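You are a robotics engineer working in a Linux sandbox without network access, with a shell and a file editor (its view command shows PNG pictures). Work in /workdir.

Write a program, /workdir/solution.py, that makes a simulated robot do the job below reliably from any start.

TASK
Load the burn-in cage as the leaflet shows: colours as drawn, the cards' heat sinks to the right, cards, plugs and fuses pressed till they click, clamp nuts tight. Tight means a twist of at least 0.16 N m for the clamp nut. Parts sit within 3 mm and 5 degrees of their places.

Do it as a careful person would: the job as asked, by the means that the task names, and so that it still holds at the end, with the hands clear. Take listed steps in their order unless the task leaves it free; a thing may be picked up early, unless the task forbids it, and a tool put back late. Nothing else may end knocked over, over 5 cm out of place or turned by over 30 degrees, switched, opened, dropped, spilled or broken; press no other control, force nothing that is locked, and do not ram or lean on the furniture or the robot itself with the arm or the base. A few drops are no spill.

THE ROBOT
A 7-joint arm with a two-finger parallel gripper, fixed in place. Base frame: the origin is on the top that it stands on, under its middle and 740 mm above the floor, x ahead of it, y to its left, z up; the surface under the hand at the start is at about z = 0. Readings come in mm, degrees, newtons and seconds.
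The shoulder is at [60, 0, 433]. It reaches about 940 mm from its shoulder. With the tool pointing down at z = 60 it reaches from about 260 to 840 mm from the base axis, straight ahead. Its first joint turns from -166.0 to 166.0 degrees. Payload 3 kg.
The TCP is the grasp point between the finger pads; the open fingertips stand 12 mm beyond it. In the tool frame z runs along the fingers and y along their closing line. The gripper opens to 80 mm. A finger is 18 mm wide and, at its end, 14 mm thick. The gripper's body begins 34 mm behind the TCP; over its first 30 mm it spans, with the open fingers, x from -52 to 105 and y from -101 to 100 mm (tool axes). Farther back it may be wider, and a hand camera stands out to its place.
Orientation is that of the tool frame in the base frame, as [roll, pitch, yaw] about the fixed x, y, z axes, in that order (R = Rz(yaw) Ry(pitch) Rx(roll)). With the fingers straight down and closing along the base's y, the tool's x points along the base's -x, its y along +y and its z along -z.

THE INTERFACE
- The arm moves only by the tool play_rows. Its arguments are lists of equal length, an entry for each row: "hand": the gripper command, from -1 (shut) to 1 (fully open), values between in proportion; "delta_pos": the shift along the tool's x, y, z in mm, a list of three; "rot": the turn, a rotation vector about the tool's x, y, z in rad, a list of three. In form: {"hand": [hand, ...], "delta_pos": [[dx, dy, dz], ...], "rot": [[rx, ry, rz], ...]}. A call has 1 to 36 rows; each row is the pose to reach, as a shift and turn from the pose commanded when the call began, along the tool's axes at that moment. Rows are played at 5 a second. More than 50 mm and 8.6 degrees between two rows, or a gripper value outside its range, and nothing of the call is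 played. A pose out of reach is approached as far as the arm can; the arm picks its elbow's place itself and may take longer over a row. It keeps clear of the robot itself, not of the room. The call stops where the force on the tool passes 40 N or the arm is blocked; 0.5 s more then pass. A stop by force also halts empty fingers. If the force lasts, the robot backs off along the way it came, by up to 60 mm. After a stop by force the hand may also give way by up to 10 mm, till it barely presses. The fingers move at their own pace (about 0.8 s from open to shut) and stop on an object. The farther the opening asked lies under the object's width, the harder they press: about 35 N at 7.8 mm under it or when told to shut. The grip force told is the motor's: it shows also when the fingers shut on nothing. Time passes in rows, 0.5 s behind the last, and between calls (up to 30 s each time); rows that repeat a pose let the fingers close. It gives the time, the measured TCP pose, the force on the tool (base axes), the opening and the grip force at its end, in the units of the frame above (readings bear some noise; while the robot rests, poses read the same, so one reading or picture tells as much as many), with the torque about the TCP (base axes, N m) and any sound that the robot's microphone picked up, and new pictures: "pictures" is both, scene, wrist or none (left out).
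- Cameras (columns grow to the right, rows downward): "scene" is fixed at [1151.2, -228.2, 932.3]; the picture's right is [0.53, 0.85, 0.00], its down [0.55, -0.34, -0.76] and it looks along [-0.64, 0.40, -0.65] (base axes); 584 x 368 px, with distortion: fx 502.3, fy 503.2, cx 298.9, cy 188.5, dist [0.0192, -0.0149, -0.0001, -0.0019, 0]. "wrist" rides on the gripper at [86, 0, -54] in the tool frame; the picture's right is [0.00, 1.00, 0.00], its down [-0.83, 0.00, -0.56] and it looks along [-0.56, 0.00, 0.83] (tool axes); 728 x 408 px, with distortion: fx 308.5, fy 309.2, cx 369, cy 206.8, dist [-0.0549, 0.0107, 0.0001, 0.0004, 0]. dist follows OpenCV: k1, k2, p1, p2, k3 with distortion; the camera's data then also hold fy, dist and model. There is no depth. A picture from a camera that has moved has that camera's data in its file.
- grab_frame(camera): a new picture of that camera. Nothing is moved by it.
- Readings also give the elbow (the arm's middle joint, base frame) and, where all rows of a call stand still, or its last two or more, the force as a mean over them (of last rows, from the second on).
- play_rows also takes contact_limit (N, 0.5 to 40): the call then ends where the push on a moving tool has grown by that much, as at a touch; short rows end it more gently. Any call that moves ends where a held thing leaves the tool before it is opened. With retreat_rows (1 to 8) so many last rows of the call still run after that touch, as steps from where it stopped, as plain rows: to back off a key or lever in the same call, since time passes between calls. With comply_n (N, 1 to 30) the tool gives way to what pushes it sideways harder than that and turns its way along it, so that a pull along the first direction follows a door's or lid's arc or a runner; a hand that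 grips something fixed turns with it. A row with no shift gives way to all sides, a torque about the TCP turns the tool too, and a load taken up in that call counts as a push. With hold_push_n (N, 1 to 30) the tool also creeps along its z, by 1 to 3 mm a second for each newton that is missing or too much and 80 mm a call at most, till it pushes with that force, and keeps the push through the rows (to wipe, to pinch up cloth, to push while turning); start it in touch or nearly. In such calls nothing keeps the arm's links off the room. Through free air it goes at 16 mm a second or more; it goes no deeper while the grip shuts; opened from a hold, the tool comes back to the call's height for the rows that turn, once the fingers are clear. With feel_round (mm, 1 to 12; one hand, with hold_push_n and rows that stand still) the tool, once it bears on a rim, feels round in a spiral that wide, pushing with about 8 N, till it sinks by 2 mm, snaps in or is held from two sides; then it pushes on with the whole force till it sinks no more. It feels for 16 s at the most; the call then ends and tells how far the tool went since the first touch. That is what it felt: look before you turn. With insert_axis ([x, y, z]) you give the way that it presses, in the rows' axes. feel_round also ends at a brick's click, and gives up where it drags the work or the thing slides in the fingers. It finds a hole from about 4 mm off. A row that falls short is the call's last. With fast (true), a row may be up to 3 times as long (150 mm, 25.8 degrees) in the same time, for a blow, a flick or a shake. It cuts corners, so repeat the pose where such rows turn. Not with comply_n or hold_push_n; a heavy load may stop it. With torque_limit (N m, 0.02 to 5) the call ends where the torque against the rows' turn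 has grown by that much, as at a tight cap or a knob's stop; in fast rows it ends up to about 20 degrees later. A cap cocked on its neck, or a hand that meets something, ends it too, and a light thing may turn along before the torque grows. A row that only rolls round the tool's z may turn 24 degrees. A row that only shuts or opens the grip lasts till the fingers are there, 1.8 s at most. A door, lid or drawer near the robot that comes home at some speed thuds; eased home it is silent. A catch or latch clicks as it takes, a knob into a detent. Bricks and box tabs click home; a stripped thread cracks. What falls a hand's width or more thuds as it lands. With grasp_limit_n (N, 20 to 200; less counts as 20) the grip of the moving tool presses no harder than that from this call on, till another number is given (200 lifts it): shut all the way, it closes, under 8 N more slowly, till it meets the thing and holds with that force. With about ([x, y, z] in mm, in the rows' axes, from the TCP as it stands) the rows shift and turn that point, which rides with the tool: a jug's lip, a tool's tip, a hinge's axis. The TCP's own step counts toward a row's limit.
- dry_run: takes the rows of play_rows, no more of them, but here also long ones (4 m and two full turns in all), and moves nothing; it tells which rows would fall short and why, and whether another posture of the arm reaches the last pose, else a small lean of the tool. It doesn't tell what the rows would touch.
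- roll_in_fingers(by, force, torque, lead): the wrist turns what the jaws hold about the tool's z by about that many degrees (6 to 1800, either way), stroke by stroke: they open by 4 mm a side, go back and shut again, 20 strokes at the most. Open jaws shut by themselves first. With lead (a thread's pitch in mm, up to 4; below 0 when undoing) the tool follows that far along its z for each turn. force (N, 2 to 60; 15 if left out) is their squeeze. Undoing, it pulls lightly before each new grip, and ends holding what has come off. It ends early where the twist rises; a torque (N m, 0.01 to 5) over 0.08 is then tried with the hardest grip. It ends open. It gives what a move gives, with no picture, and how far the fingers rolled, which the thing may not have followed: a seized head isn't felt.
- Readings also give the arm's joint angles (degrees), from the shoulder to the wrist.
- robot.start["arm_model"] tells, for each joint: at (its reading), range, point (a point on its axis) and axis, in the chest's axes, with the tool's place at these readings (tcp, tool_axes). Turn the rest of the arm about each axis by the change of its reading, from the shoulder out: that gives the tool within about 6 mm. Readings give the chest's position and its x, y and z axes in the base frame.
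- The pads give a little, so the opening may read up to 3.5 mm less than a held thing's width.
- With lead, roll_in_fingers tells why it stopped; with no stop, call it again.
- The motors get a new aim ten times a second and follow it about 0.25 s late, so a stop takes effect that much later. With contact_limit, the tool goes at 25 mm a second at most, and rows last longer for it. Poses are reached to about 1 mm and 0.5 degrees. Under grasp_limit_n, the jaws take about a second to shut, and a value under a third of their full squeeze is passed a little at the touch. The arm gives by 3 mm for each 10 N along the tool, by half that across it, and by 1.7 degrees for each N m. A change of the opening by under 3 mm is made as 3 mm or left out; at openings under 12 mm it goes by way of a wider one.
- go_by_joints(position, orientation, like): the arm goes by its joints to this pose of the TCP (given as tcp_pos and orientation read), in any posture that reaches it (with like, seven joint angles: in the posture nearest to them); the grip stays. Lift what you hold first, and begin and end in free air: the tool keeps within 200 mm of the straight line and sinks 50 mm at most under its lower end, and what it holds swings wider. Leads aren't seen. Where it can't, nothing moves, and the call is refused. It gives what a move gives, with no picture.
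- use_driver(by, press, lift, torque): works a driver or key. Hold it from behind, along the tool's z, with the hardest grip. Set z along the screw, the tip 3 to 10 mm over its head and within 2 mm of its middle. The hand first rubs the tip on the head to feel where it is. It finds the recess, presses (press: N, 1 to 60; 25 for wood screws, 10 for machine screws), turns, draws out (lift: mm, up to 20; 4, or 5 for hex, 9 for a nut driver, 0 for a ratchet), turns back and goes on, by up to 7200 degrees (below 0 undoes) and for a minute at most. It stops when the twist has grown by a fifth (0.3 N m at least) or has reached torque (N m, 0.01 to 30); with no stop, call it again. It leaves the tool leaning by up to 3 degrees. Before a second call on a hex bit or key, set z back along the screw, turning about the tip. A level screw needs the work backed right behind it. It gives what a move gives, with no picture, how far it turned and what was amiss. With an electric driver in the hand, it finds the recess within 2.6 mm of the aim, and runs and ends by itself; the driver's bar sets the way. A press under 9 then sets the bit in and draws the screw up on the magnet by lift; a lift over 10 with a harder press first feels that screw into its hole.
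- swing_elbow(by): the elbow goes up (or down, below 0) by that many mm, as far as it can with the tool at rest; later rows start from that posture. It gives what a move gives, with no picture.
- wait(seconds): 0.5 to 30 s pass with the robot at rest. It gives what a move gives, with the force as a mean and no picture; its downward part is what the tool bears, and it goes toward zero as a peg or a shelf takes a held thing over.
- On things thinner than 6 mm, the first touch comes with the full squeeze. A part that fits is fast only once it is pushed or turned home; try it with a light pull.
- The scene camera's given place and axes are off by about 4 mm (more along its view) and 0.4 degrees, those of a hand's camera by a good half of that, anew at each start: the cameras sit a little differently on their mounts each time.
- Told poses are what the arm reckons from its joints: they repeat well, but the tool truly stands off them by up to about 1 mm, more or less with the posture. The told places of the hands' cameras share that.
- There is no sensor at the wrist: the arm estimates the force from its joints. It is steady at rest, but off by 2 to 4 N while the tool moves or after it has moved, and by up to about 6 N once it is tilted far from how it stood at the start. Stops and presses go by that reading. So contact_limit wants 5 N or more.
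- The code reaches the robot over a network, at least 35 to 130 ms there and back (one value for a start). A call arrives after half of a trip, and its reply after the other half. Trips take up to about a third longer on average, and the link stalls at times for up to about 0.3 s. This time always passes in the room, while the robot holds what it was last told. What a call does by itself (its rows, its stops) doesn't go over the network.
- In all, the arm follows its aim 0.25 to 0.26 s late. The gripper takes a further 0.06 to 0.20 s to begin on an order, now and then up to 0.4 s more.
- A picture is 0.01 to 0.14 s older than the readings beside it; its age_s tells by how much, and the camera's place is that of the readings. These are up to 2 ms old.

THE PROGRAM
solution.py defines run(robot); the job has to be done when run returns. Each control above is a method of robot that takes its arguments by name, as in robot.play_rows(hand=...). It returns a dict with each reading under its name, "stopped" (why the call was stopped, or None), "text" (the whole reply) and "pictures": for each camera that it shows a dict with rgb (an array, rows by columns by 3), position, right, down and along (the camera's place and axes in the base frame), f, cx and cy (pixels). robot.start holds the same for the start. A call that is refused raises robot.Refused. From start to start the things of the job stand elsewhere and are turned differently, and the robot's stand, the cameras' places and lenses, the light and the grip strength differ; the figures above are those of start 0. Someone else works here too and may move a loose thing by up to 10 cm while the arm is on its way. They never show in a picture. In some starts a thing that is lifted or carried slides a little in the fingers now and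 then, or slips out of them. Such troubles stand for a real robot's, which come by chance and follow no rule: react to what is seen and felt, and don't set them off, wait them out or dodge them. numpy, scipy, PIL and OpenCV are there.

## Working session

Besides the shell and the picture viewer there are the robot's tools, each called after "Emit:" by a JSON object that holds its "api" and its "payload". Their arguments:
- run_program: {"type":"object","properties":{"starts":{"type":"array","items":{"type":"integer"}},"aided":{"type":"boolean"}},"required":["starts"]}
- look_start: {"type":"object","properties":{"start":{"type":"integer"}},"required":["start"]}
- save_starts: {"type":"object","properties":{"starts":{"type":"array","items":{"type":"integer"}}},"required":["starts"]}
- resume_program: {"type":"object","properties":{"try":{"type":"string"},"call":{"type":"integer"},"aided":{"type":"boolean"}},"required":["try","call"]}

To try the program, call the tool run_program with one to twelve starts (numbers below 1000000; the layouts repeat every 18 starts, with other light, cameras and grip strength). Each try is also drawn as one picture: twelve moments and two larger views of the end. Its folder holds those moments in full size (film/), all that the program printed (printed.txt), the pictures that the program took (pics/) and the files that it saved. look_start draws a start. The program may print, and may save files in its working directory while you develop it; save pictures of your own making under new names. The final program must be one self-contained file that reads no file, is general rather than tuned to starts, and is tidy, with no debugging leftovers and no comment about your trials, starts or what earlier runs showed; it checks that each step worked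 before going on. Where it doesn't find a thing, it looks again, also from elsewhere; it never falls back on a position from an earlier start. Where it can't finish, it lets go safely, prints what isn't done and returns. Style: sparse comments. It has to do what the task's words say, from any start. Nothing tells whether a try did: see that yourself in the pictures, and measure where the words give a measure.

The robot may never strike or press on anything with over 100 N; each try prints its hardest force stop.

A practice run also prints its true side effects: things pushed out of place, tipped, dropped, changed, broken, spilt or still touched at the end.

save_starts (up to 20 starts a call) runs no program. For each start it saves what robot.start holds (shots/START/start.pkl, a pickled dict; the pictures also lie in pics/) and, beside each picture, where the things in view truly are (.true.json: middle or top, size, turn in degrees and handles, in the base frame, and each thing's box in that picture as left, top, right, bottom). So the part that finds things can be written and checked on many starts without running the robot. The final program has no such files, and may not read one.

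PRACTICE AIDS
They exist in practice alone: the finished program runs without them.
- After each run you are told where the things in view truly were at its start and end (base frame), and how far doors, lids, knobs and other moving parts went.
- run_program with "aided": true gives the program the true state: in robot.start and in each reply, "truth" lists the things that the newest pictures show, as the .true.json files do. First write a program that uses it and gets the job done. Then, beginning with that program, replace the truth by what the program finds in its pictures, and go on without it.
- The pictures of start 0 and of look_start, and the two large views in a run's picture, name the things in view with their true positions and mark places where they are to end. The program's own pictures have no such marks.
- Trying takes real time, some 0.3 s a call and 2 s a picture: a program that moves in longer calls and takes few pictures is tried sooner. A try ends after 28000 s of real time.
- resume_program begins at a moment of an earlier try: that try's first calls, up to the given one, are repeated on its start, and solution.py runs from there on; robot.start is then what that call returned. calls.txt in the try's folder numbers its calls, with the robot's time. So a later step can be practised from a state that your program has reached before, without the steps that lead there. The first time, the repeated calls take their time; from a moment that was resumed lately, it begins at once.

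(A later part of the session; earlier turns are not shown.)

```bash
cd /workdir && cat src/g1_parts.py src/g2_cards.py
```

```text
# ---------------------------------------------------------------- finding the parts

GRID = 2.0


def top_faces(kind, rest):
    """The height of a resting part's upper faces and their outlines by tint."""
    shape = kind.shape
    corners = apply(rest, shape.corners)
    normals, _ = shape.planes(corners)
    outlines, heights = {}, []
    for face, tint in enumerate(shape.tints):
        if tint in (kind.colour, "light", "dark", *FAINT) and tint and normals[face, 2] > 0.1:
            points = corners[[k for i, j, f, g in shape.edges if face in (f, g) for k in (i, j)]]
            outlines.setdefault(tint, []).append(points[:, :2])
            heights.append(points[:, 2].mean())
    return round(float(np.mean(heights))), {tint: np.vstack(points) for tint, points in outlines.items()}


def stencil(points, yaw, half):
    """Weights that compare what lies inside an outline with the rim round it."""
    fine = np.zeros((4 * (2 * half + 1),) * 2, np.uint8)
    hull = cv2.convexHull(np.round((points @ turn(Z, yaw)[:2, :2].T / GRID + half + 0.375) * 64).astype(np.int32))
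    cv2.fillConvexPoly(fine, hull, 1, shift=4)
    rim = cv2.dilate(fine, cv2.getStructuringElement(cv2.MORPH_ELLIPSE, (21, 21))) - fine
    return cv2.resize((fine / fine.sum() - rim / rim.sum()).astype(np.float32), (2 * half + 1,) * 2, interpolation=cv2.INTER_AREA) * 8


def guesses(kind, views, window, slices):
    """Resting parts of this kind whose tops match the views, the best first."""
    found = []
    for rest in kind.rests:
        height, outlines = top_faces(kind, rest)
        points = level_grid(window, GRID, height)
        points[..., 2] += ground(points, 8)
        for tint in outlines:
            if (height, tint) not in slices:
                tints = COLOURS + ("white",) if kind.colour else [tint]
                slices.update({(height, t): v for t, v in vote(views, points, tints).items()})
        radius = max(np.linalg.norm(p, axis=1).max() for p in outlines.values())
        yaws = np.arange(0, 360 if len(outlines) > 1 else 180, min(15, 250 / radius))
        scores = np.array([np.min([cv2.filter2D(slices[height, tint], -1, stencil(p, yaw, int(radius / GRID) + 4))
                                   for tint, p in outlines.items()], 0) for yaw in yaws])
        best = scores.max(0)
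        for i, j in np.argwhere((best > 0.3) & (best == cv2.dilate(best, np.ones((9, 9), np.uint8)))):
            pose = shift(*points[i, j] - height * Z) @ turn(Z, yaws[np.argmax(scores[:, i, j])]) @ rest
            found.append(Part(kind, pose, float(best[i, j])))
    return sorted(found, key=lambda guess: -guess.score)


def best_views(views, kind, pose, count=4):
    points = apply(pose, kind.shape.corners)

    def worth(view):
        line = pose[:3, 3] - view.pose[:3, 3]
        return view.shows(view.project(points)).mean() * (line @ view.pose[:3, 2] > 20) * -unit(line)[2] / norm(line)

    ranked, chosen = sorted(views, key=worth, reverse=True), []
    for view in ranked:
        if worth(view) > 0.3 * worth(ranked[0]) and all(norm((view.pose - other.pose)[:3, 3]) > 20 for other in chosen):
            chosen.append(view)
    return chosen[:count]


def about(pose, six, axes=np.eye(4)):
    """A pose shifted along and turned about these axes, round its own origin."""
    R = axes[:3, :3]
    return shift(*pose[:3, 3] + R @ six[:3]) @ twist(R @ six[3:]) @ shift(*-pose[:3, 3]) @ pose


def fit_part(kind, pose, views, spread, reaches, blockers=()):
    x, share = fit(kind.shape, views, lambda x: (apply(about(pose, x), kind.shape.corners), [v.pose for v in views]),
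                   spread, reaches, blockers)
    return about(pose, x), share


def levelled(kind, pose):
    """The pose of a part at rest that is nearly this one, or None if the part lies askew."""
    level = ground(pose[:3, 3])
    for resting, same in itertools.product(kind.rests, kind.same):
        R = (pose @ same)[:3, :3] @ resting[:3, :3].T
        if R[2, 2] > np.cos(np.radians(6)) and abs(pose[2, 3] - level - resting[2, 3]) < 2.5:
            return shift(*pose[:2, 3], level) @ turn(Z, heading(R[:, 0])) @ resting @ inverse(same)
    return None


def unrolled(kind, pose):
    """A fuse's roll can't be seen and doesn't matter: its z is taken to be uppermost."""
    return pose @ turn(X, -heading((pose[2, 2], pose[2, 1]))) if kind is FUSE else pose


def fit_resting(kind, start, views, blockers, reaches=(6, 4, 3, 2)):
    """A part's pose and the share of its outline seen; it is taken to lie level unless it clearly does not."""
    tilt = 0.5 if kind.name == "card" and start[2, 2] > 0.995 else 4
    pose, share = fit_part(kind, start, views, (3, 3, 2, tilt, tilt, 6), reaches, blockers)
    pose = unrolled(kind, pose)
    for flat, its_reaches in ((levelled(kind, pose), (3, 2, 2)), (levelled(kind, start), reaches)):
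        if flat is not None:
            flat, flat_share = fit_part(kind, flat, views, (2, 2, 0.15, 0.1, 0.1, 3), its_reaches, blockers)
            if flat_share > 0.88 * share:
                return flat, max(share, flat_share)
    return pose, share


def fit_askew(kind, pose, views, blockers):
    """The best fit from several tilts, for a part that may lean on something."""
    tilts = itertools.product((35, 65) if kind is NUT else (20,), range(0, 360, 60))
    starts = [pose] + [about(pose, np.r_[0, 0, 0, apply(turn(Z, side), X * tilt)]) for tilt, side in tilts]
    best = max((fit_part(kind, start, views, (3, 3, 3, 6, 6, 6), (7, 5, 3, 2), blockers) for start in starts), key=lambda f: f[1])[0]
    askew, level = fit_resting(kind, best, views, blockers, (3, 2, 2)), fit_resting(kind, pose, views, blockers)
    return askew if askew[1] > 1.2 * level[1] else level


def flip_evidence(kind, pose, views, blockers):
    """Above 0 if the marks show that the part lies as this pose says, below 0 if it is flipped."""
    tint, marks = kind.marks
    means = []
    for candidate in (pose, pose @ kind.flip):
        points, values = apply(candidate, marks), []
        for view in views:
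            uv = view.project(points)
            shown = view.shows(uv) & ((points - view.pose[:3, 3]) @ view.pose[:3, 2] > 20)
            for shape, corners in [Part(kind, candidate).blocker, *blockers]:
                shown &= ~shape.hides(corners, points, view.pose[:3, 3])
            values += list(sample(view.map(tint), uv)[shown])
        means.append(np.mean(values) if len(values) > 5 else None)
    if None in means:
        typical = {"metal": 6, "yellow": 20, "hole": -90}[tint]
        means = [typical if mean is None else mean for mean in means]
    return means[0] - means[1]


def fit_held(kind, hold, view):
    """The hold on a part that may have slid or turned between the pads, and the share of its outline seen."""
    shape, corners, pads = kind.shape.without("white"), apply(inverse(hold), kind.shape.corners), shift(z=8)

    def slide(x):
        return pads @ nudge(x) @ inverse(pads)

    def fitted(start, reaches=(4, 4, 3, 2, 2), spread=(1.2, 0.3, 1.5, 0.3, 2.0, 0.3)):
        x, share = fit(shape, [view], lambda x: (apply(view.tool @ slide(start + x), corners), [view.pose]), spread, reaches)
        return start + x, share

    def merit(found):
        return found[1] - 0.012 * norm(found[0][:3]) - 0.005 * norm(found[0][3:])

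    best = fitted(np.zeros(6), spread=(0.3, 0.3, 0.25, 0.1, 0.3, 0.1))
    if best[1] < 0.88:
        ways = ((0,), range(-12, 13, 3)) if kind.span(X) > 100 else ((-2.5, 0, 2.5), range(-16, 17, 8))
        starts = [np.r_[aside * X - sink * view.tool[2, :3], 0, swing, 0] for sink, aside, swing in itertools.product((-2, 1, 4, 7), *ways)]
        tried = sorted((fitted(start, (4, 3) if kind is FUSE else (9, 5, 3)) for start in starts), key=merit)
        slid = max([fitted(np.zeros(6))] + [fitted(start) for start, _ in tried[-4:]], key=merit)
        if kind.name == "card" and slid[1] < 0.9:
            starts = [slid[0] + np.r_[0, 0, 0, tilt * hold[1, :3] + swing * Y] for tilt in (-6, -3, 3, 6) for swing in (-6, 0, 6)]
            slid = max([slid] + [fitted(start, spread=(1.2, 0.3, 1.5, 1, 2, 1)) for start in starts], key=merit)
        if merit(slid) > merit(best) + 0.08:
            best = slid
    return hold @ inverse(slide(best[0])), best[1]


def blockers_near(parts, pose, without=None, radius=170):
    near = [p.blocker for p in parts if p is not without and norm(p.pose[:2, 3] - pose[:2, 3]) < radius]
    return near + [(BOARD, BOARD.corners)]


def find_parts(kinds, views, window, known, leaflet):
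    """New parts of these kinds in a window; a kind is listed as often as parts of it are wanted."""
    slices, found = {}, []

    def is_free(part):
        return clearance(part.boxes, np.concatenate([leaflet] + [p.boxes for p in known + found])) > -3

    def fitted(guess, method):
        near, blockers = best_views(views, guess.kind, guess.pose), blockers_near(known + found, guess.pose)
        pose, share = method(guess.kind, guess.pose, near, blockers)
        return Part(guess.kind, pose, share * guess.score ** 0.5)

    for name in dict.fromkeys(kind.name for kind in kinds):
        wanted, candidates = [kind for kind in kinds if kind.name == name], []
        for kind in dict.fromkeys(wanted):
            free = [part for part in guesses(kind, views, window, slices) if is_free(part)]
            candidates += free[:3 * wanted.count(kind) + 2]
        for method, least in ((fit_resting, 0.55), (fit_resting, 0.4) if name == "card" else (fit_askew, 0.36)):
            tried = [fitted(guess, method) for guess in candidates if guess.kind in wanted and is_free(guess)]
            for part in sorted(tried, key=lambda part: -part.score):
                if part.score > least and part.kind in wanted and is_free(part):
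                    wanted.remove(part.kind)
                    found.append(part)
    for part in found:
        if part.kind.marks:
            near, blockers = best_views(views, part.kind, part.pose), blockers_near(known + found, part.pose, part)
            if flip_evidence(part.kind, part.pose, views, blockers) < 0:
                part.pose = part.pose @ part.kind.flip
            part.pose = fit_resting(part.kind, part.pose, near, blockers, (3, 2))[0]
    return found


def find_clutter(views, known):
    """Boxes round the low dark things on the mat that are not parts: cradles and blocks."""
    points = level_grid(MAT, 1.0, MAT_Z + 5)
    views = [view.without(part.blocker[1] for part in known) for view in views]
    dark = (vote(views, points, ["dark"])["dark"] > 0.2) & (inside(points, MAT) > 3) & (inside(points, BOARD_EDGE) < -8)
    boxes = []
    for outline in cv2.findContours(dark.astype(np.uint8), cv2.RETR_EXTERNAL, cv2.CHAIN_APPROX_NONE)[0]:
        (i, j), (length, width), angle = cv2.minAreaRect(outline)
        B = box((-length / 2, -width / 2, 0), (length / 2, width / 2, 8), shift(MAT[0] + i, MAT[2] + j, MAT_Z) @ turn(Z, angle))
        if 15 < length * width < 900 and min(length, width) > 2.5:
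            boxes.append(B)
    return np.array(boxes).reshape(-1, 4, 4)


# ---------------------------------------------------------------- finding a card that has fallen

HANDLE = np.array([0.0, 0.0, 32.0])
HANDLE_PROBES = np.array(list(itertools.product((-4, 4), np.linspace(-18, 18, 7), (26, 38))), float)
PLATE_PROBES = np.array([(0, y, z) for y in np.linspace(-36, 36, 9) for z in np.linspace(-26, 26, 7)
                         if abs(y) > 30 or z < -20 or 15 < z < 20], float)
SINK_PROBES = np.array(list(itertools.product((5,), np.linspace(-17, 0, 4), np.linspace(-14, 6, 4))))


class Clues:
    """What the views say for and against a card's handle or plate at a place, beside the known things."""

    def __init__(self, kind, views, known, fixtures):
        self.views, self.maps = views, []
        alike = [p.boxes[0] for p in known if p.kind.colour == kind.colour] + list(fixtures["leaflet"])
        others = np.concatenate([p.boxes for p in known] + [boxes for name, boxes in fixtures.items() if name != "unknown"])
        for view in views:
            colour, green = view.mask(kind.colour), view.mask("green")
            new, bare = (view.without(map(corners_of, boxes)).free for boxes in (alike, others))
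            handle = colour * new - (1 - colour) * (1 - 0.7 * np.maximum(green, 1 - bare))
            plate = green * (0.4 + 0.6 * bare) - (1 - green) * (1 - colour) * (0.2 + 0.8 * bare)
            self.maps.append([cv2.GaussianBlur((m * view.free).astype(np.float32), (0, 0), 1.5) for m in (handle, plate)])

    def support(self, points, layer):
        total, count = 0, 1.0
        for view, maps in zip(self.views, self.maps):
            uv = view.project(points)
            shown = view.shows(uv) & ((points - view.pose[:3, 3]) @ view.pose[:3, 2] > 20)
            total, count = total + shown * sample(maps[layer], uv), count + shown
        return total / count

    def handles(self, window, count):
        """The likeliest places of a handle."""
        points = np.array([level_grid(window, 6, z) for z in range(6, 140, 6)])
        scores = gaussian_filter(np.array([self.support(level, 0) for level in points]), 0.7)
        peaks = (scores == maximum_filter(scores, 7)) & (scores > 0)
        return points[peaks][np.argsort(-scores[peaks])][:count]

    def score(self, places, turns):
        handle, plate = (places[:, None] + (probes - HANDLE) @ np.swapaxes(turns, 1, 2) for probes in (HANDLE_PROBES, PLATE_PROBES))
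        sunk = np.clip(ground(plate) - plate[..., 2], 0, None).max(1)
        return self.support(handle, 0).mean(1) + 0.7 * self.support(plate, 1).mean(1) - sunk / 30

    def poses(self, handle):
        """Unlike poses of a card with its handle about here, the likeliest first: a random search."""
        rng, keep, brood = np.random.default_rng(0), 60, 24
        places, turns = rng.normal(handle, 4, (4000, 3)), Rotation.from_quat(rng.normal(size=(4000, 4))).as_matrix()
        best = np.argsort(-self.score(places, turns))[:keep]
        for reach in np.geomspace(3.5, 0.7, 9):
            steps = rng.normal(0, reach, (keep * brood, 6)) * (np.arange(keep * brood) % brood > 0)[:, None]
            places = np.repeat(places[best], brood, 0) + steps[:, :3]
            turns = np.repeat(turns[best], brood, 0) @ Rotation.from_rotvec(steps[:, 3:] * (2, 4, 2), degrees=True).as_matrix()
            scores = self.score(places, turns)
            best = scores.reshape(keep, brood).argmax(1) + brood * np.arange(keep)
        found = []
        for k in best[np.argsort(-scores[best])]:
            pose = shift(*places[k] - turns[k] @ HANDLE)
            pose[:3, :3] = turns[k]
            if all(min(gap(pose, other @ same)[1] for same in (np.eye(4), turn(Z, 180))) > 12 for other in found):
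                found.append(pose)
        return found


def heat_sink_evidence(pose, views, blockers):
    """Above 0 if the heat sink is on the side that this pose says: there it hides the plate's green."""
    evidence = 0.0
    for view in views:
        facing = unit(view.pose[:3, 3] - pose[:3, 3]) @ pose[:3, 0]
        points = apply(pose, np.vstack([SINK_PROBES * (np.sign(facing), np.sign(facing), 1), PLATE_PROBES]))
        uv, sink = view.project(points), np.arange(len(points)) < len(SINK_PROBES)
        shown = view.shows(uv) & ~np.any([shape.hides(corners, points, view.pose[:3, 3]) for shape, corners in blockers], 0)
        if (shown & sink).any() and (shown & ~sink).any():
            green = sample(view.mask("green"), uv)
            evidence += facing * shown[sink].mean() * (0.6 * green[shown & ~sink].mean() - green[shown & sink].mean())
    return evidence


def fit_fallen_card(kind, handle, views, known, fixtures):
    """The card that best explains a handle seen about here."""
    views = best_views(views, kind, shift(*handle - HANDLE), 6)
    clues, blockers = Clues(kind, views, known, fixtures), blockers_near(known, shift(*handle))

    def fitted(start):
        pose, share = fit_part(kind, start, views, (3, 3, 3, 5, 5, 5), (5, 4, 4, 3, 2), blockers)
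        return Part(kind, pose, 0.75 * share + 0.25 * clues.score(apply(pose, HANDLE)[None], pose[None, :3, :3])[0])

    part = max(map(fitted, clues.poses(handle)[:8]), key=lambda part: part.score)
    for axis, angle in [(Y, a) for a in (15, -15, 30, -30, 45, -45, 90, -90)] + [(w, a) for w in (X, Z) for a in (12, -12, 25, -25)]:
        if part.score < 0.75:
            part = max(part, fitted(part.pose @ shift(*HANDLE) @ turn(axis, angle) @ shift(*-HANDLE)), key=lambda part: part.score)
    if heat_sink_evidence(part.pose, views, blockers) < 0:
        part.pose = part.pose @ kind.flip
    return part
```

```bash
cd /workdir && cat src/h_plan.py; cat ed.py tr.sh nt.sh; ls runs
```

```text
# ---------------------------------------------------------------- choosing grips

REGRIP_COST, FAILURE_COST = 14.0, 10.0
SKEWS = list(itertools.product(both_ways(12, 24), both_ways(12, 24)))[1:]


class Stance:
    """The hand round a part at a pose: the grip, the arm's joints and how wide the fingers may open."""

    def __init__(self, grip, pose, joints, opening, cost):
        self.grip, self.pose, self.joints, self.opening, self.cost = grip, pose, joints, opening, cost
        self.tool = pose @ grip.pose


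def cheapest(options):
    return min(filter(None, options), key=lambda option: option.cost, default=None)


def swept(boxes, tool, heights):
    """Boxes that ride on the tool, at these heights on its way down to a pose."""
    return np.concatenate([carry(backed(height, tool), boxes) for height in heights])


def stance(arm, grip, pose, obstacles, cost=0.0, width=None):
    """How well the hand can come down on a part in this grip and leave again, or None."""
    tool, width = pose @ grip.pose, width or grip.width
    if tool[2, 2] > -0.45 or abs(tool[2, 1]) > 0.75:
        return None
    low = clearance(carry(tool, HAND_BOXES), GROUND_BOXES)
    if low < 4 or clearance(carry(tool, finger_boxes(width + 4)), GROUND_BOXES) < 0.8:
        return None
    near = obstacles[clearance(box((-30, -30, -10), (30, 30, 60), shift(*tool[:3, 3]))[None], obstacles, each=True) < 150]
    low = min(low, clearance(swept(HAND_BOXES, tool, (0, 30, 70)), np.concatenate([near, carry(arm.base, TRUNK_BOXES)])))
    if low < 3:
        return None
    room, spare = -1.0, 0.0
    for play in (5.0, 3.5, 2.5, 1.5) if width else (0.0,):
        if (play or 5) > room:
            fingers = swept(finger_boxes(width + 2 * play), tool, (0, 14, 28, 50))
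            room, spare = max((room, spare), (min(clearance(fingers, near), play or 5), play))
    found = room > 0.3 and arm.posture(tool)
    above = found and arm.posture(backed(60, tool), found[0])
    if not above:
        return None
    if clearance(arm_boxes([arm.shoulder @ f for f in link_frames(found[0])]), np.concatenate([obstacles, GROUND_BOXES])) < 10:
        return None
    cost += grip.cost + (found[1] + above[1]) / 2 + 8 * (1 + tool[2, 2]) + 12 * tool[2, 1] ** 2
    cost += 8 * max(0, 1 - room / 4) ** 2 + 8 * max(0, 1 - low / 14) ** 2 + max(0, np.abs(above[0] - found[0]).max() - 30) / 10
    cost += FAILURE_COST * sum(np.all(np.array(gap(tool, failed)) < (6, 12)) for failed in arm.failures)
    return Stance(grip, pose, found[0], width + 2 * spare, cost)


def grips_as_it_lies(part, skews=((0, 0),)):
    """Grips from about above for a part in any pose; skews (roll, yaw) turn the closing line off square."""
    kind, down, found = part.kind, -part.pose[2, :3], []
    for (point, square, width, depth), (roll, yaw) in itertools.product(kind.holds, skews):
        closing = apply(turn(down, yaw) @ turn(unit(np.cross(square, down)), roll), square)
        skew = np.sqrt(max(0, 1 - (closing @ square) ** 2))
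        if abs(closing @ down) < (0.6 if roll else 0.75):
            for lean in both_ways(15, 30, 45):
                along = apply(turn(closing, lean), unit(down - closing * (closing @ down)))
                cost = 3 + 4 * (width < 3) + 6 * (depth < 2) + 25 * skew
                final = kind.name in ("guide", "card", "bar") and skew < 0.01 and depth >= 2
                found += pinch(point + depth * along, closing, along, width * (closing @ square) + 14 * skew, cost, final)
    return [grip for grip in found
            if clearance(swept(finger_boxes(grip.width + 2), part.pose @ grip.pose, (0, 12, 25, 40)), part.boxes) > 0.4
            and clearance(swept(HAND_BOXES, part.pose @ grip.pose, (0, 30)), part.boxes) > 4]


def taking(arm, kind, grip, pose, obstacles, skews=(0,)):
    """The best stance to pick a part up; in a skewed one, the closing fingers turn the part."""
    options = []
    for same, skew in itertools.product(kind.same, skews):
        across = kind.span(grip.pose[:3, 0]) * abs(np.sin(np.radians(skew)))
        width = grip.width * np.cos(np.radians(skew)) + across
        options.append(stance(arm, grip, about(pose, np.r_[0, 0, 0, 0, 0, skew]) @ same, obstacles, abs(skew) / 3, width))
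    return cheapest(options)


def putting(arm, kind, grip, pose, obstacles):
    """The best stance to set a part down on the mat; it settles from a slight tilt, a card from a steep one."""
    options = []
    for same in kind.same:
        start = pose @ same
        closing = (start @ grip.pose)[:3, 1]
        if kind.name == "card" and abs(closing[2]) < 0.6:
            start = about(start, np.r_[0, 0, 0, unit(np.cross(Z, closing)) * np.degrees(np.arcsin(closing[2]))])
        along = (start @ grip.pose)[:3, 2]
        for tilt in (0, 10, 35, 55, 68, 75)[:6 if kind.name == "card" else 2]:
            if not tilt or along[2] > -0.87:
                tilted = about(start, np.r_[0, 0, 0, unit(np.cross(Z, along)) * tilt])
                rise = apply(pose, kind.shape.corners)[:, 2].min() - apply(tilted, kind.shape.corners)[:, 2].min()
                aside = unit(along * (1, 1, 0)) * 40 * (1 - np.cos(np.radians(tilt)))
                options.append(stance(arm, grip, shift(*aside + rise * Z) @ tilted, obstacles, tilt / 10))
    return cheapest(options)


def free_spots(part, obstacles, count=6):
    """Open places on the mat, or on the table just in front of it, where a part can be set down."""
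    size = part.kind.span(unit(np.ones(3))) / 2
    points = level_grid(MAT, 15, MAT_Z).reshape(-1, 3)
    front = np.array([(x, MAT[2] - size - 15, 0) for x in np.arange(MAT[0], MAT[1], 30)])
    points = np.vstack([points[inside(points, MAT) > size + 8], front])
    room = np.array([clearance(box((-1, -1, 0), (1, 1, 60), shift(*point))[None], obstacles) for point in points])
    worth = np.minimum(room, size + 60) - np.linalg.norm(points - part.pose[:3, 3], axis=1) / 14 + 3 * points[:, 2]
    worth[room < size + 10] = -np.inf
    spots = []
    while len(spots) < count and np.isfinite(worth.max()):
        spots.append(points[np.argmax(worth)])
        worth[np.linalg.norm(points - spots[-1], axis=1) < max(55, 2 * size)] = -np.inf
    return spots


class Move:
    """One carry of a part, to its seat or to a place where it will rest and be gripped anew."""

    def __init__(self, cost, take, put, rest):
        self.cost, self.take, self.put, self.rest = cost, take, put, rest


class Planner:
    """Finds the cheapest chain of grips that brings a part to its seat."""

    def __init__(self, arm, part, seat, skewed=False):
        self.arm, self.part, self.kind, self.seat, self.skewed = arm, part, part.kind, seat, skewed
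        self.obstacles = arm.obstacles(without=part)
        for name in ("take", "when_held", "floor", "when_lying"):
            setattr(self, name, functools.cache(getattr(self, name)))

    def stops(self):
        yaws = range(0, 180 if self.kind in (FUSE, BAR) else 360, 30)
        rests = [turn(Z, yaw) @ rest for rest in self.kind.lays for yaw in yaws if not (self.kind is NUT and yaw and rest[2, 2] > 0.5)]
        return [shift(*spot) @ rest for spot in free_spots(self.part, self.obstacles) for rest in rests]

    def first_grips(self):
        """The usual grips, and others too if the part lies askew or those do not reach it."""
        if self.skewed:
            return grips_as_it_lies(self.part, SKEWS)
        if not self.part.askew and any(self.take(None, grip) for grip in self.kind.grips):
            return self.kind.grips
        return self.kind.grips + grips_as_it_lies(self.part)

    def take(self, stop, grip):
        if stop is not None:
            return taking(self.arm, self.kind, grip, self.stops[stop], self.obstacles)
        if grip not in self.kind.grips:
            return stance(self.arm, grip, self.part.pose, self.obstacles)
        found = taking(self.arm, self.kind, grip, self.part.pose, self.obstacles)
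        if not found and self.kind.name == "plug" and not grip.final and (self.part.pose @ grip.pose)[2, 2] < -0.9:
            found = taking(self.arm, self.kind, grip, self.part.pose, self.obstacles, (-25, -14, 14, 25))
        return found

    def when_held(self, grip, regrips):
        if not regrips:
            ways = itertools.product(enumerate(self.kind.releases), self.kind.same if grip.final else [])
            put = cheapest(stance(self.arm, grip, up(height, self.seat) @ same, self.obstacles, 5 * k) for (k, height), same in ways)
            return put and Move(put.cost, None, put, None)
        best, floor = None, self.floor(regrips)
        for stop, rest in enumerate(self.stops):
            detour = norm(rest[:3, 3] - self.part.pose[:3, 3]) / 80
            steep = self.kind.name == "card" or any((rest @ same @ grip.pose)[2, 2] < -0.45 for same in self.kind.same)
            if steep and floor + detour + 2 < (best.cost if best else np.inf):
                then = self.when_lying(stop, regrips - 1)
                if then and REGRIP_COST + detour + then.cost < (best.cost if best else np.inf):
                    put = putting(self.arm, self.kind, grip, rest, self.obstacles)
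                    best = cheapest([best, put and Move(put.cost + REGRIP_COST + detour + then.cost, None, put, rest)])
        return best

    def floor(self, regrips):
        """The least that a held part's way can cost with so many regrips."""
        best = cheapest(self.when_held(grip, 0) for grip in self.kind.grips)
        return best.cost + (REGRIP_COST + 5 * (regrips > 1)) * regrips if best else np.inf

    def when_lying(self, stop, regrips):
        """The first move from a stop, or with None from where the part is, with just so many regrips."""
        best, ways = None, self.first_grips if stop is None else self.kind.grips
        takes = [self.take(stop, grip) for grip in ways if regrips or self.when_held(grip, 0)]
        for rank, take in enumerate(sorted(filter(None, takes), key=lambda take: take.cost)):
            if not best or take.cost + self.floor(regrips) < best.cost and (rank < 12 or not regrips):
                then = self.when_held(take.grip, regrips)
                best = cheapest([best, then and Move(take.cost + then.cost, take, then.put, then.rest)])
        return best

    def ways_to_lay_down(self, grip):
        """Moves that only free the hand, one for each free place."""
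        moves = []
        for _, rests in itertools.groupby(self.stops, key=lambda rest: tuple(rest[:2, 3])):
            puts = [(putting(self.arm, self.kind, grip, rest, self.obstacles), rest) for rest in rests]
            moves.append(cheapest(put and Move(put.cost, None, put, rest) for put, rest in puts))
        return sorted(filter(None, moves), key=lambda move: move.cost)


def choose_move(arm, parts, seat, skewed=False):
    """Of these like parts, the one that is easiest to bring to the seat, and its first move."""
    planners, best = [Planner(arm, part, seat, skewed) for part in parts], (None, None)
    for regrips in range(4):
        for planner in planners:
            if best[1] and (best[1].cost < planner.floor(regrips) + 3 * regrips or regrips > 1 and planner.kind.name == "card"):
                continue
            move = planner.when_lying(None, regrips)
            if move and not (best[1] and best[1].cost <= move.cost):
                best = planner.part, move
    return best
def sub(f,a,b,n=1):
    f=f if '/' in f or f.endswith('hook.py') else __import__('glob').glob(f'/workdir/src/{f}*.py')[0]
    s=open(f).read(); assert s.count(a)>=1,(f,a); open(f,'w').write(s.replace(a,b,n))
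def between(f,a,b,new):
    f=__import__('glob').glob(f'/workdir/src/{f}*.py')[0]
    s=open(f).read(); i=s.index(a); j=len(s) if b is None else s.index(b,i+1); open(f,'w').write(s[:i]+new+s[j:])
#!/bin/bash
# tr.sh run from to
awk -v a=$2 -v b=$3 '/^[0-9]/{n=$1} n>=a && n<=b' runs/$1/trace.txt | sed "s/  */ /g; s/the force on the tool changed.*/touch/; s/{'pictures': 'wrist'}/pic/; s/'contact_limit'/cl/; s/ q \[[^]]*\]/${4:+&}/" | cut -c1-${W:-210}
#!/bin/bash
# nt.sh run from to [pattern]: notes with call numbers
awk -v a=$2 -v b=$3 '/^[0-9]/{n=$1} n>=a && n<=b && /^#/{print n, $0}' runs/$1/trace.txt | grep -E "${4:-.}" | sed "s/  */ /g; s/\[ /[/g; s/ # / /" | cut -c1-${W:-150}
002_start2
003_start0
004_start1
005_start0
006_start1
007_start0
007_start1
007_start11
007_start14
007_start2
007_start9
008_start1
009_start18
009_start19
009_start20
009_start27
009_start29
009_start32
010_start36
010_start38
010_start39
010_start45
010_start47
010_start50
011_start54
011_start56
011_start57
011_start63
011_start65
011_start68
012_start54
012_start56
012_start57
012_start63
012_start65
012_start68
013_start54
013_start56
013_start57
013_start63
013_start65
013_start68
014_start72
014_start73
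014_start74
014_start81
014_start83
014_start86
015_start101
015_start104
015_start90
015_start91
015_start92
015_start99
```

```bash
cd /workdir && cat ev_plan.py mk_fallen.py x_drop.py d12.py d13.py d6.py | cut -c1-260
```

```text
from d21 import *
import multiprocessing as mp
def one(c):
    run,n,i,seat=c; arm=arm_at(run,n); arm.failures=[]; part=arm.parts[i]; t=time.process_time(); sk=0
    p,m=choose_move(arm,[part],seat)
    if not m: sk=1; p,m=choose_move(arm,[part],seat,True)
    s=f"{run[4:]}:{n} {part.kind.label[0]}{part.kind.name[0]} {part.pose[:3,3].round().astype(int).tolist()} {part.pose[2,:3].round(1)} {'SKEW' if sk else ''} t{time.process_time()-t:.0f} "
    if m: return s+f"c{m.cost:.0f} w{m.take.grip.width:.0f} {'seat' if m.rest is None else 'lay'}"
    pl=Planner(arm,part,seat); return s+str(tally(why_not(arm,g,part.pose,pl.obstacles) for g in grips_as_it_lies(part,SKEWS)))
if __name__=='__main__':
    with mp.Pool(2) as p:
        for s in p.imap(one,pickle.load(open('fallen.pkl','rb'))): print(s.replace('  ',' '))
from d21 import *
import os
out=[]
for run in sorted(os.listdir('runs')):
    if run[:3]<'013' or not os.path.exists(f'runs/{run}/states.pkl'): continue
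    cps,b=st(run); seen=[]
    for n,c in sorted(cps.items()):
        for i,p in enumerate(c['arm']['parts']):
            k=KINDS[p['kind']]
            if k.name in('card','guide') and not p['seated'] and abs(p['pose'][2,2])<.98 and not any(gap(p['pose'],q)[0]<12 for q in seen):
                seen.append(p['pose']); seats_=[s for kk,s in c['todo'] if kk==k.label]
                if seats_ and 'refused' not in c['arm'] or seats_: out.append((run,n,i,seats_[0]))
pickle.dump(out,open('fallen.pkl','wb')); print(len(out))
import os as _os
_ID = int(_os.getcwd().rsplit('start', 1)[1]); _rng = np.random.default_rng(_ID + _FIRST); _dropped = set()
_pick = Job.pick
def _pick2(self, part, take):
    ok = _pick(self, part, take); arm = self.arm
    if ok and part.kind.name == 'card' and len(self.todo) not in _dropped and len(self.todo) in (17, 15, 13):
        _dropped.add(len(self.todo)); far = _rng.choice((3, 6, 30))
        arm.line(about(arm.aim, np.r_[_rng.normal(0, far, 2), _rng.uniform(0, 15), _rng.normal(0, 2, 3)]))
        held, arm.held = arm.held, None; arm.grip(arm.held_width + 5); note('dropped', far); arm.held = held; arm.grip(0)
    return ok
Job.pick = _pick2
_advance = Job.advance
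def _adv(self):
    if len(self.todo) <= 11: raise SystemError('subset done')
    return _advance(self)
Job.advance = _adv
from d6 import *
def sweepcall(run):
    n=0
    for l in open(f'runs/{run}/trace.txt'):
        if l[0].isdigit(): n=int(l.split()[0])
        if l.startswith('# SWEEP'): return n
def after(run):
    V,a=views(run); n=sweepcall(run); return [V[k] for k in sorted(V) if k>n],a
if __name__=='__main__':
    ims=[]
    for s in (54,57,56,68,63,65):
        V,a=after(f'013_start{s}'); print(s,len(V))
        ims+=[bgr(V[k],.7) for k in (1,2)]
    tile(ims[:6],2,'v/a.png'); tile(ims[6:],2,'v/b.png')
from d12 import *
def rack_boxes(cards):
    parts=[((-6,s*36,-42),(6,s*47,-4)) for s in (1,-1)]+[((-4,-36,-42),(4,36,-28))]
    return np.array([box(lo,hi,p) for p in cards for lo,hi in parts])
def case(s):
    run=f'013_start{s}'; V,a=after(run); log=logof(run)
    T=[l for l in log if l[0]=='grab_frame'][-1][2]['truth']
    tr=[(t['name'],apply(a['base'],t['centre']),t['tilt'],wrap(t['yaw']+heading(a['base'][:,0]))) for t in T]
    known=[]; fallen=[]
    for name,c,tilt,yaw in tr:
        if 'driver' in name:
            k=CARDS[name.split()[0]]
            if tilt<=4: known.append(Part(k,shift(c[0]-1.2,c[1],50)))
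            else: fallen.append((k,c,tilt,yaw))
        elif 'guide' in name and tilt<10: known.append(Part(GUIDE,shift(*c)@turn(Z,yaw)))
    known+=[Part(KINDS[p['kind']],p['pose']) for p in a['parts'] if 'card' not in p['kind'] and p['kind']!='guide']
    fx=dict(a['fixtures']); fx.pop('x',None); fx['rack']=rack_boxes([shift(-174-36*k,18,50) for k in range(6)])
    return V,a,known,fallen,fx
if __name__=='__main__':
  res={}
  for s in map(int,sys.argv[1:]):
    V,a,known,fallen,fx=case(s); ims=[]; res[s]=[]
    for k,c,tilt,yaw in fallen:
        t=time.time(); H=Clues(k,V[:5] if s!=56 else V,known,fx).handles(WINDOW,3); t1=time.time()-t
        d=[norm(h-c) for h in H]; print(s,k.label,c.round(),tilt,'handles',np.round(d),round(t1,1),end=' ')
        if not len(H): print(); continue
        h=H[np.argmin(np.abs(np.array(d)-32))]
        t=time.time(); p=fit_fallen_card(k,h,V,known,fx)
        print('-> err',round(norm(apply(p.pose,(1.5,0,0))-c),1),'tilt',round(np.degrees(np.arccos(p.pose[2,2]))),'yaw',round(heading(p.pose[:,0])),round(yaw),'ev',round(p.evidence,2),round(p.score,2),round(time.time()-t,1))
        res[s].append((k.label,p.pose))
        for v in best_views(V,k,p.pose,2): ims.append(crop(v,p.pose[:3,3],90,300,[(k.shape,p.pose)]))
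    tile(ims,6,f'v/f{s}.png'); pickle.dump(res[s],open(f'v/f{s}.pkl','wb'))
from d3 import *
KINDS={k.label:k for k in [GUIDE,FUSE,BAR,NUT,*CARDS.values(),*PLUGS.values()]}
def state_at(run,n):
    b=st(run)[1]; return b[n][1]
def next_state(run,n):
    b=st(run)[1]; return b[min(k for k in b if k>n)][1]
def view_at(run,ns):
    log=logof(run); b=st(run)[1]; out=[]
    for n in ns:
        i,a=b[n]; r=fat(log[i][2]); T=a['base']@tool_pose(r); out.append(View(r['pictures']['wrist'],T@a['mount'],T,r['opening'],a['gain']))
    return out
def crop(v,P,h=45,size=400,items=()):
    return draw(v,items,size/(2*h),(P,h),.65)
def arm_at(run,n,key=None):
    """An Arm in the state it had after call n, with the world of the latest picture or checkpoint."""
    log=logof(run); cps,b=st(run); first=min(b); off=first-b[first][0]
    cands=[(k,0,v[1]) for k,v in b.items() if k<=n]+[(k,1,v['arm']) for k,v in cps.items() if k<=n]
    d=dict(max(cands,key=lambda c:c[:2])[2]) if cands else {}
    class R: start=fat(log[0][2])
    arm=Arm(R)
    if d:
        parts=[]
        for v in d.pop('parts'):
            p=Part(KINDS[v['kind']],v['pose']); vars(p).update({**v,'kind':p.kind}); parts.append(p)
        held=d.pop('held'); vars(arm).update(d); arm.parts=parts; arm.held=None if held is None else parts[held]
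    arm.reading=fat(log[n-off if b else n][2]); arm.aim=arm.pose
    return arm
```

```bash
cd /workdir && cat dev.py d3.py d16.py d20.py d22.py ev_find.py | cut -c1-240
```

```text
import glob, pickle, json, sys, time
for _f in sorted(glob.glob('/workdir/src/*.py')): exec(compile(open(_f).read(),_f,'exec'))
def load(run, frame=np.eye(4), corr=np.zeros(6)):
    out=[]
    for r in pickle.load(open(glob.glob(f'/workdir/runs/{run}*/log.pkl')[0],'rb')):
        tool=tool_pose(dict(tcp_pos=r['tcp'],orientation=r['ori']))
        out.append(View(r['pic'],inverse(frame)@View.told_pose(r['pic'])@nudge(corr),inverse(frame)@tool,r['opening']))
    return out
def draw(view,items,scale=2,crop=None,gamma=.75,wire=False):
    im=(255*(view.rgb[...,::-1]/255.)**gamma).astype(np.uint8)
    o=np.zeros(2)
    if crop is not None:
        if len(crop)==2: 
            c=np.round(view.project(np.array(crop[0],float))).astype(int); h=crop[1]
            c=np.clip(c,h,view.size-h); crop=(c[0]-h,c[1]-h,c[0]+h,c[1]+h)
        im=im[crop[1]:crop[3],crop[0]:crop[2]]; o=np.array(crop[:2])
    im=cv2.resize(im,None,fx=scale,fy=scale,interpolation=cv2.INTER_CUBIC)
    for shape,c in items:
        if c.shape==(4,4): c=apply(c,shape.corners)
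        if wire:
            P=np.concatenate([np.linspace(c[i],c[j],int(2+norm(c[i]-c[j])*1.0)) for i,j,_,_ in shape.edges])
        else:
            f=shape.outline(c,view,view.pose,2.)
            if not f: continue
            P=c[f[0]]+f[2][:,None]*(c[f[1]]-c[f[0]])+f[4]*(not wire)
        P=P[~shape.hides(c,P-(0 if wire else f[4]),view.pose[:3,3])]
        for p in (view.project(P)-o+.5)*scale-.5: cv2.circle(im,tuple(np.round(p*4).astype(int)),3,(255,0,255),-1,cv2.LINE_AA,2)
    return im
def tile(ims,cols,out='v/a.png'):
    h=max(i.shape[0] for i in ims); w=max(i.shape[1] for i in ims); rows=(len(ims)+cols-1)//cols
    M=np.zeros((rows*h,cols*w,3),np.uint8)
    for k,i in enumerate(ims): M[k//cols*h:k//cols*h+i.shape[0],k%cols*w:k%cols*w+i.shape[1]]=i
    cv2.imwrite('/workdir/'+out,M)
def tri(obs):
    A=np.zeros((3,3)); b=np.zeros(3)
    for v,uv in obs:
        d=unit(v.rays([uv])[0]); M=np.eye(3)-np.outer(d,d); A+=M; b+=M@v.pose[:3,3]
    P=np.linalg.solve(A,b)
    return P.round(1),[np.round(v.project(P)-uv,1) for v,uv in obs]
np.set_printoptions(suppress=True,precision=2,linewidth=180)
MOUNT0=shift(86,0,-54)@twist([-26.8,-26.8,87.1])
def load2(run, frame=np.eye(4), corr=np.zeros(6), fine=False):
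    out=[]
    for r in pickle.load(open(glob.glob(f'/workdir/runs/{run}*/log.pkl')[0],'rb')):
        tool=tool_pose(dict(tcp_pos=r['tcp'],orientation=r['ori']))
        if fine: tool[:3,:3]=View.told_pose(r['pic'])[:3,:3]@MOUNT0[:3,:3].T
        out.append(View(r['pic'],inverse(frame)@tool@MOUNT0@nudge(corr),inverse(frame)@tool,r['opening']))
    return out
def fat(r):
    if isinstance(r,str): return r
    r=dict(r); r['pictures']={k:{a:(cv2.imdecode(b,1) if a=='rgb' else b) for a,b in p.items()} for k,p in r['pictures'].items()}
    return r
def logof(run): return pickle.load(open(glob.glob(f'/workdir/runs/{run}/log.pkl')[0],'rb'))
def views_of(run,cal=None):
    base,mount=cal or pickle.load(open(f'/workdir/runs/{run}/cal.pkl','rb'))[:2]; out={}
    for n,(name,kw,r) in enumerate(logof(run)):
        if n and not isinstance(r,str) and 'wrist' in r['pictures'] and 'tcp_pos' in r:
            r=fat(r); T=base@tool_pose(r); out[n]=View(r['pictures']['wrist'],T@mount,T,r['opening'])
    return out
def bgr(v,g=.8): return (255*(np.clip(v.rgb[...,::-1],0,255)/255.)**g).astype(np.uint8)

def shapefit(build,g,views,reaches=(8,6,4,3,2,2),spread=3):
    names=list(g); g0=np.array(list(g.values()),float)
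    S=build(*g0); c0=S.corners; D=[(build(*(g0+e*.1)).corners-c0)*10 for e in np.eye(len(g0))]
    st=lambda x:(c0+sum(d*v for d,v in zip(D,x)),[v.pose for v in views])
    x,sh=fit(S,views,st,[spread]*len(g0),reaches)
    print({n:round(float(v),2) for n,v in zip(names,g0+x)},round(sh,2))
    return S,st(x)[0]
from dev import *
def st(run): return pickle.load(open(f'runs/{run}/states.pkl','rb'))
def views(run):
    log=logof(run); b=st(run)[1]; out={}
    last=b[max(b)][1]
    for n,(i,a) in b.items():
        r=fat(log[i][2])
        if 'wrist' not in r['pictures']: continue
        T=last['base']@tool_pose(r); out[n]=View(r['pictures']['wrist'],T@last['mount'],T,r['opening'],last['gain'])
    return out,last
if __name__=='__main__':
  ims=[]
  for s in (18,19,29,32):
    V,a=views(f'009_start{s}'); ks=sorted(V)
    sheet=find_leaflet([V[k] for k in ks[:15]]); print(s,apply(sheet,(102,48.5,0)),heading(sheet[:,0]))
    for k in ks[-2:]:
        v=V[k]; im=bgr(v); c=np.round(v.project(apply(sheet,(102,48.5,0)))).astype(int)
        x0,y0=max(c[0]-90,0),max(c[1]-70,0); im=cv2.resize(im[y0:y0+140,x0:x0+180],None,fx=3,fy=3,interpolation=cv2.INTER_CUBIC)
        for heights in ((56.5, 67), (31, 36)):
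            spots = np.array([[(102 + x * 11.8 / 32 + dx, y + dy, 0) for y in heights for dx in (-0.8, 0.8) for dy in (-0.8, 0.8)] for x in SLOTS])
            uv = v.project(apply(sheet, spots))
            for p in uv.reshape(-1,2): cv2.circle(im,tuple(np.round((p-(x0,y0)+.5)*3).astype(int)),1,(255,0,255),-1)
            print(np.median(sample(v.rgb, uv), 1).round().astype(int).tolist(), v.shows(uv).all())
        ims.append(im)
  tile(ims,2)
from d6 import *
run=sys.argv[1]; ns=list(map(int,sys.argv[2:]))
b=st(run)[1]; ns=[n for n in ns if n in b] if ns else sorted(b)
log=logof(run); ims=[]
for n in ns:
    r=fat(log[b[n][0]][2])
    for k,p in r['pictures'].items():
        im=(255*(p['rgb'][...,::-1]/255.)**.8).astype(np.uint8); im=cv2.resize(im,(640,359)); cv2.putText(im,str(n),(5,20),0,.7,(255,255,255),2); ims.append(im)
tile(ims,min(len(ims),2 if len(ims)<=4 else 3))
from d17 import *
ims=[]
for a in sys.argv[1:]:
    run,n,*P=a.split(':'); n=int(n); arm=arm_at(run,n); b=st(run)[1]; P=np.array(P,float)
    V=view_at(run,[k for k in sorted(b) if n-110<k<=n and 'wrist' in logof.cache[run][b[k][0]][2]['pictures']]) if 0 else None
    log=logof(run); V=[]
    for k in sorted(b):
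        if n-75<k<=n:
            i,s=b[k]; r=log[i][2]
            if 'wrist' in r['pictures']:
                r=fat(r); T=s['base']@tool_pose(r); V.append(View(r['pictures']['wrist'],T@s['mount'],T,r['opening'],s['gain']))
    cards=[p for p in arm.parts if p.kind.name=='card' and norm(p.pose[:3,3]-P)<25]
    for v in best_views(V,CARDS['red'],shift(*P),3):
        v.rgb=np.clip(v.rgb,0,255); im=crop(v,P,100,400,[(p.kind.shape,p.pose) for p in cards]); cv2.putText(im,run[9:]+' '+str(n),(5,20),0,.7,(255,255,255),2); ims.append(im)
    print(run,[(p.kind.label,p.pose[:3].round(2).tolist()) for p in cards],'shoulder',arm.shoulder[:3,3])
tile(ims,3)
from d17 import *
import os
ims=[]; cases=[]
for run in [r for r in sorted(os.listdir('runs')) if r[:3] in ('012','010')]:
    log=logof(run); b=st(run)[1]; seen=[]
    for n in sorted(b):
        i,a=b[n]; r=log[i][2]
        for t in r.get('truth',[]):
            if 'guide' in t['name'] and t['tilt']>10 and a.get('held') is None and not any(norm(np.subtract(t['centre'],c))<8 for c in seen):
                seen.append(t['centre']); P=apply(a['base'],t['centre']); print(run,n,P.round(),t['tilt'],round(wrap(t['yaw']+heading(a['base'][:,0]))))
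                ks=[k for k in sorted(b) if n<=k<n+45 and 'wrist' in log[b[k][0]][2]['pictures']]; cases.append((run,ks,P))
                for v in best_views(view_at(run,ks),GUIDE,shift(*P),2): v.rgb=np.clip(v.rgb,0,255); ims.append(crop(v,P,190,500))
pickle.dump(cases,open('gcases.pkl','wb')); tile(ims[:6],3)
from d17 import *
import os, multiprocessing as mp
cv2.setNumThreads(1)
NAME={'guide':'card guide','card':'driver card','plug':'load plug','fuse':'cartridge fuse','bar':'hold-down bar','nut':'clamp nut'}
def first_views(run):
    cps,b=st(run); log=logof(run); n0=min(cps); a=cps[n0]['arm']; V=[]; truth=[]
    ks=[k for k in sorted(b) if k<=n0]
    for k in ks:
        r=fat(log[b[k][0]][2])
        for t in r.get('truth',[]):
            if not any(norm(np.subtract(t['centre'],u['centre']))<3 for u in truth): truth.append(t)
        if 'wrist' in r['pictures'] and 'cage' in b[k][1]['fixtures']:
            T=a['base']@tool_pose(r); v=View(r['pictures']['wrist'],T@a['mount'],T,r['opening'],a['gain']); v.hide_box(carry(a['base'],STAND_BOXES)[0]); V.append(v)
    return V,a,truth,[KINDS[k] for k,_ in cps[n0]['todo']]
def one(run):
    V,a,truth,kinds=first_views(run); t0=time.process_time()
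    parts=find_parts(kinds,V,WINDOW,[],a['fixtures']['leaflet']); out=[]
    for p in parts:
        ts=[t for t in truth if NAME[p.kind.name] in t['name'] and (p.kind.colour or '') in t['name']]
        e=min([apply(a['base'],t['centre'])-p.pose[:3,3] for t in ts],key=norm,default=np.ones(3)*99)
        out.append((p.kind.name,p.score,e,p.askew,p.pose[:3,3]))
    return run,out,time.process_time()-t0
if __name__=='__main__':
    runs=[r for r in sorted(os.listdir('runs')) if r[:3] in sys.argv[1].split(',') and os.path.exists(f'runs/{r}/states.pkl') and st(r)[0] and min(st(r)[0])<80]
    R=[]
    with mp.Pool(2) as p:
        for run,out,t in p.imap(one,runs):
            R+=out; print(run,len(out),round(t),*[f'{n}{P.round()}{s:.2f}e{e.round()}{"A"*k}'.replace(' ','').replace('.]',']') for n,s,e,k,P in out if norm(e)>3 or (k and n!='fuse' and n!='plug')])
    for name in NAME: print(name,np.percentile([r[1] for r in R if r[0]==name],(0,5,50)),np.percentile([norm(r[2]) for r in R if r[0]==name],(50,90)))
```

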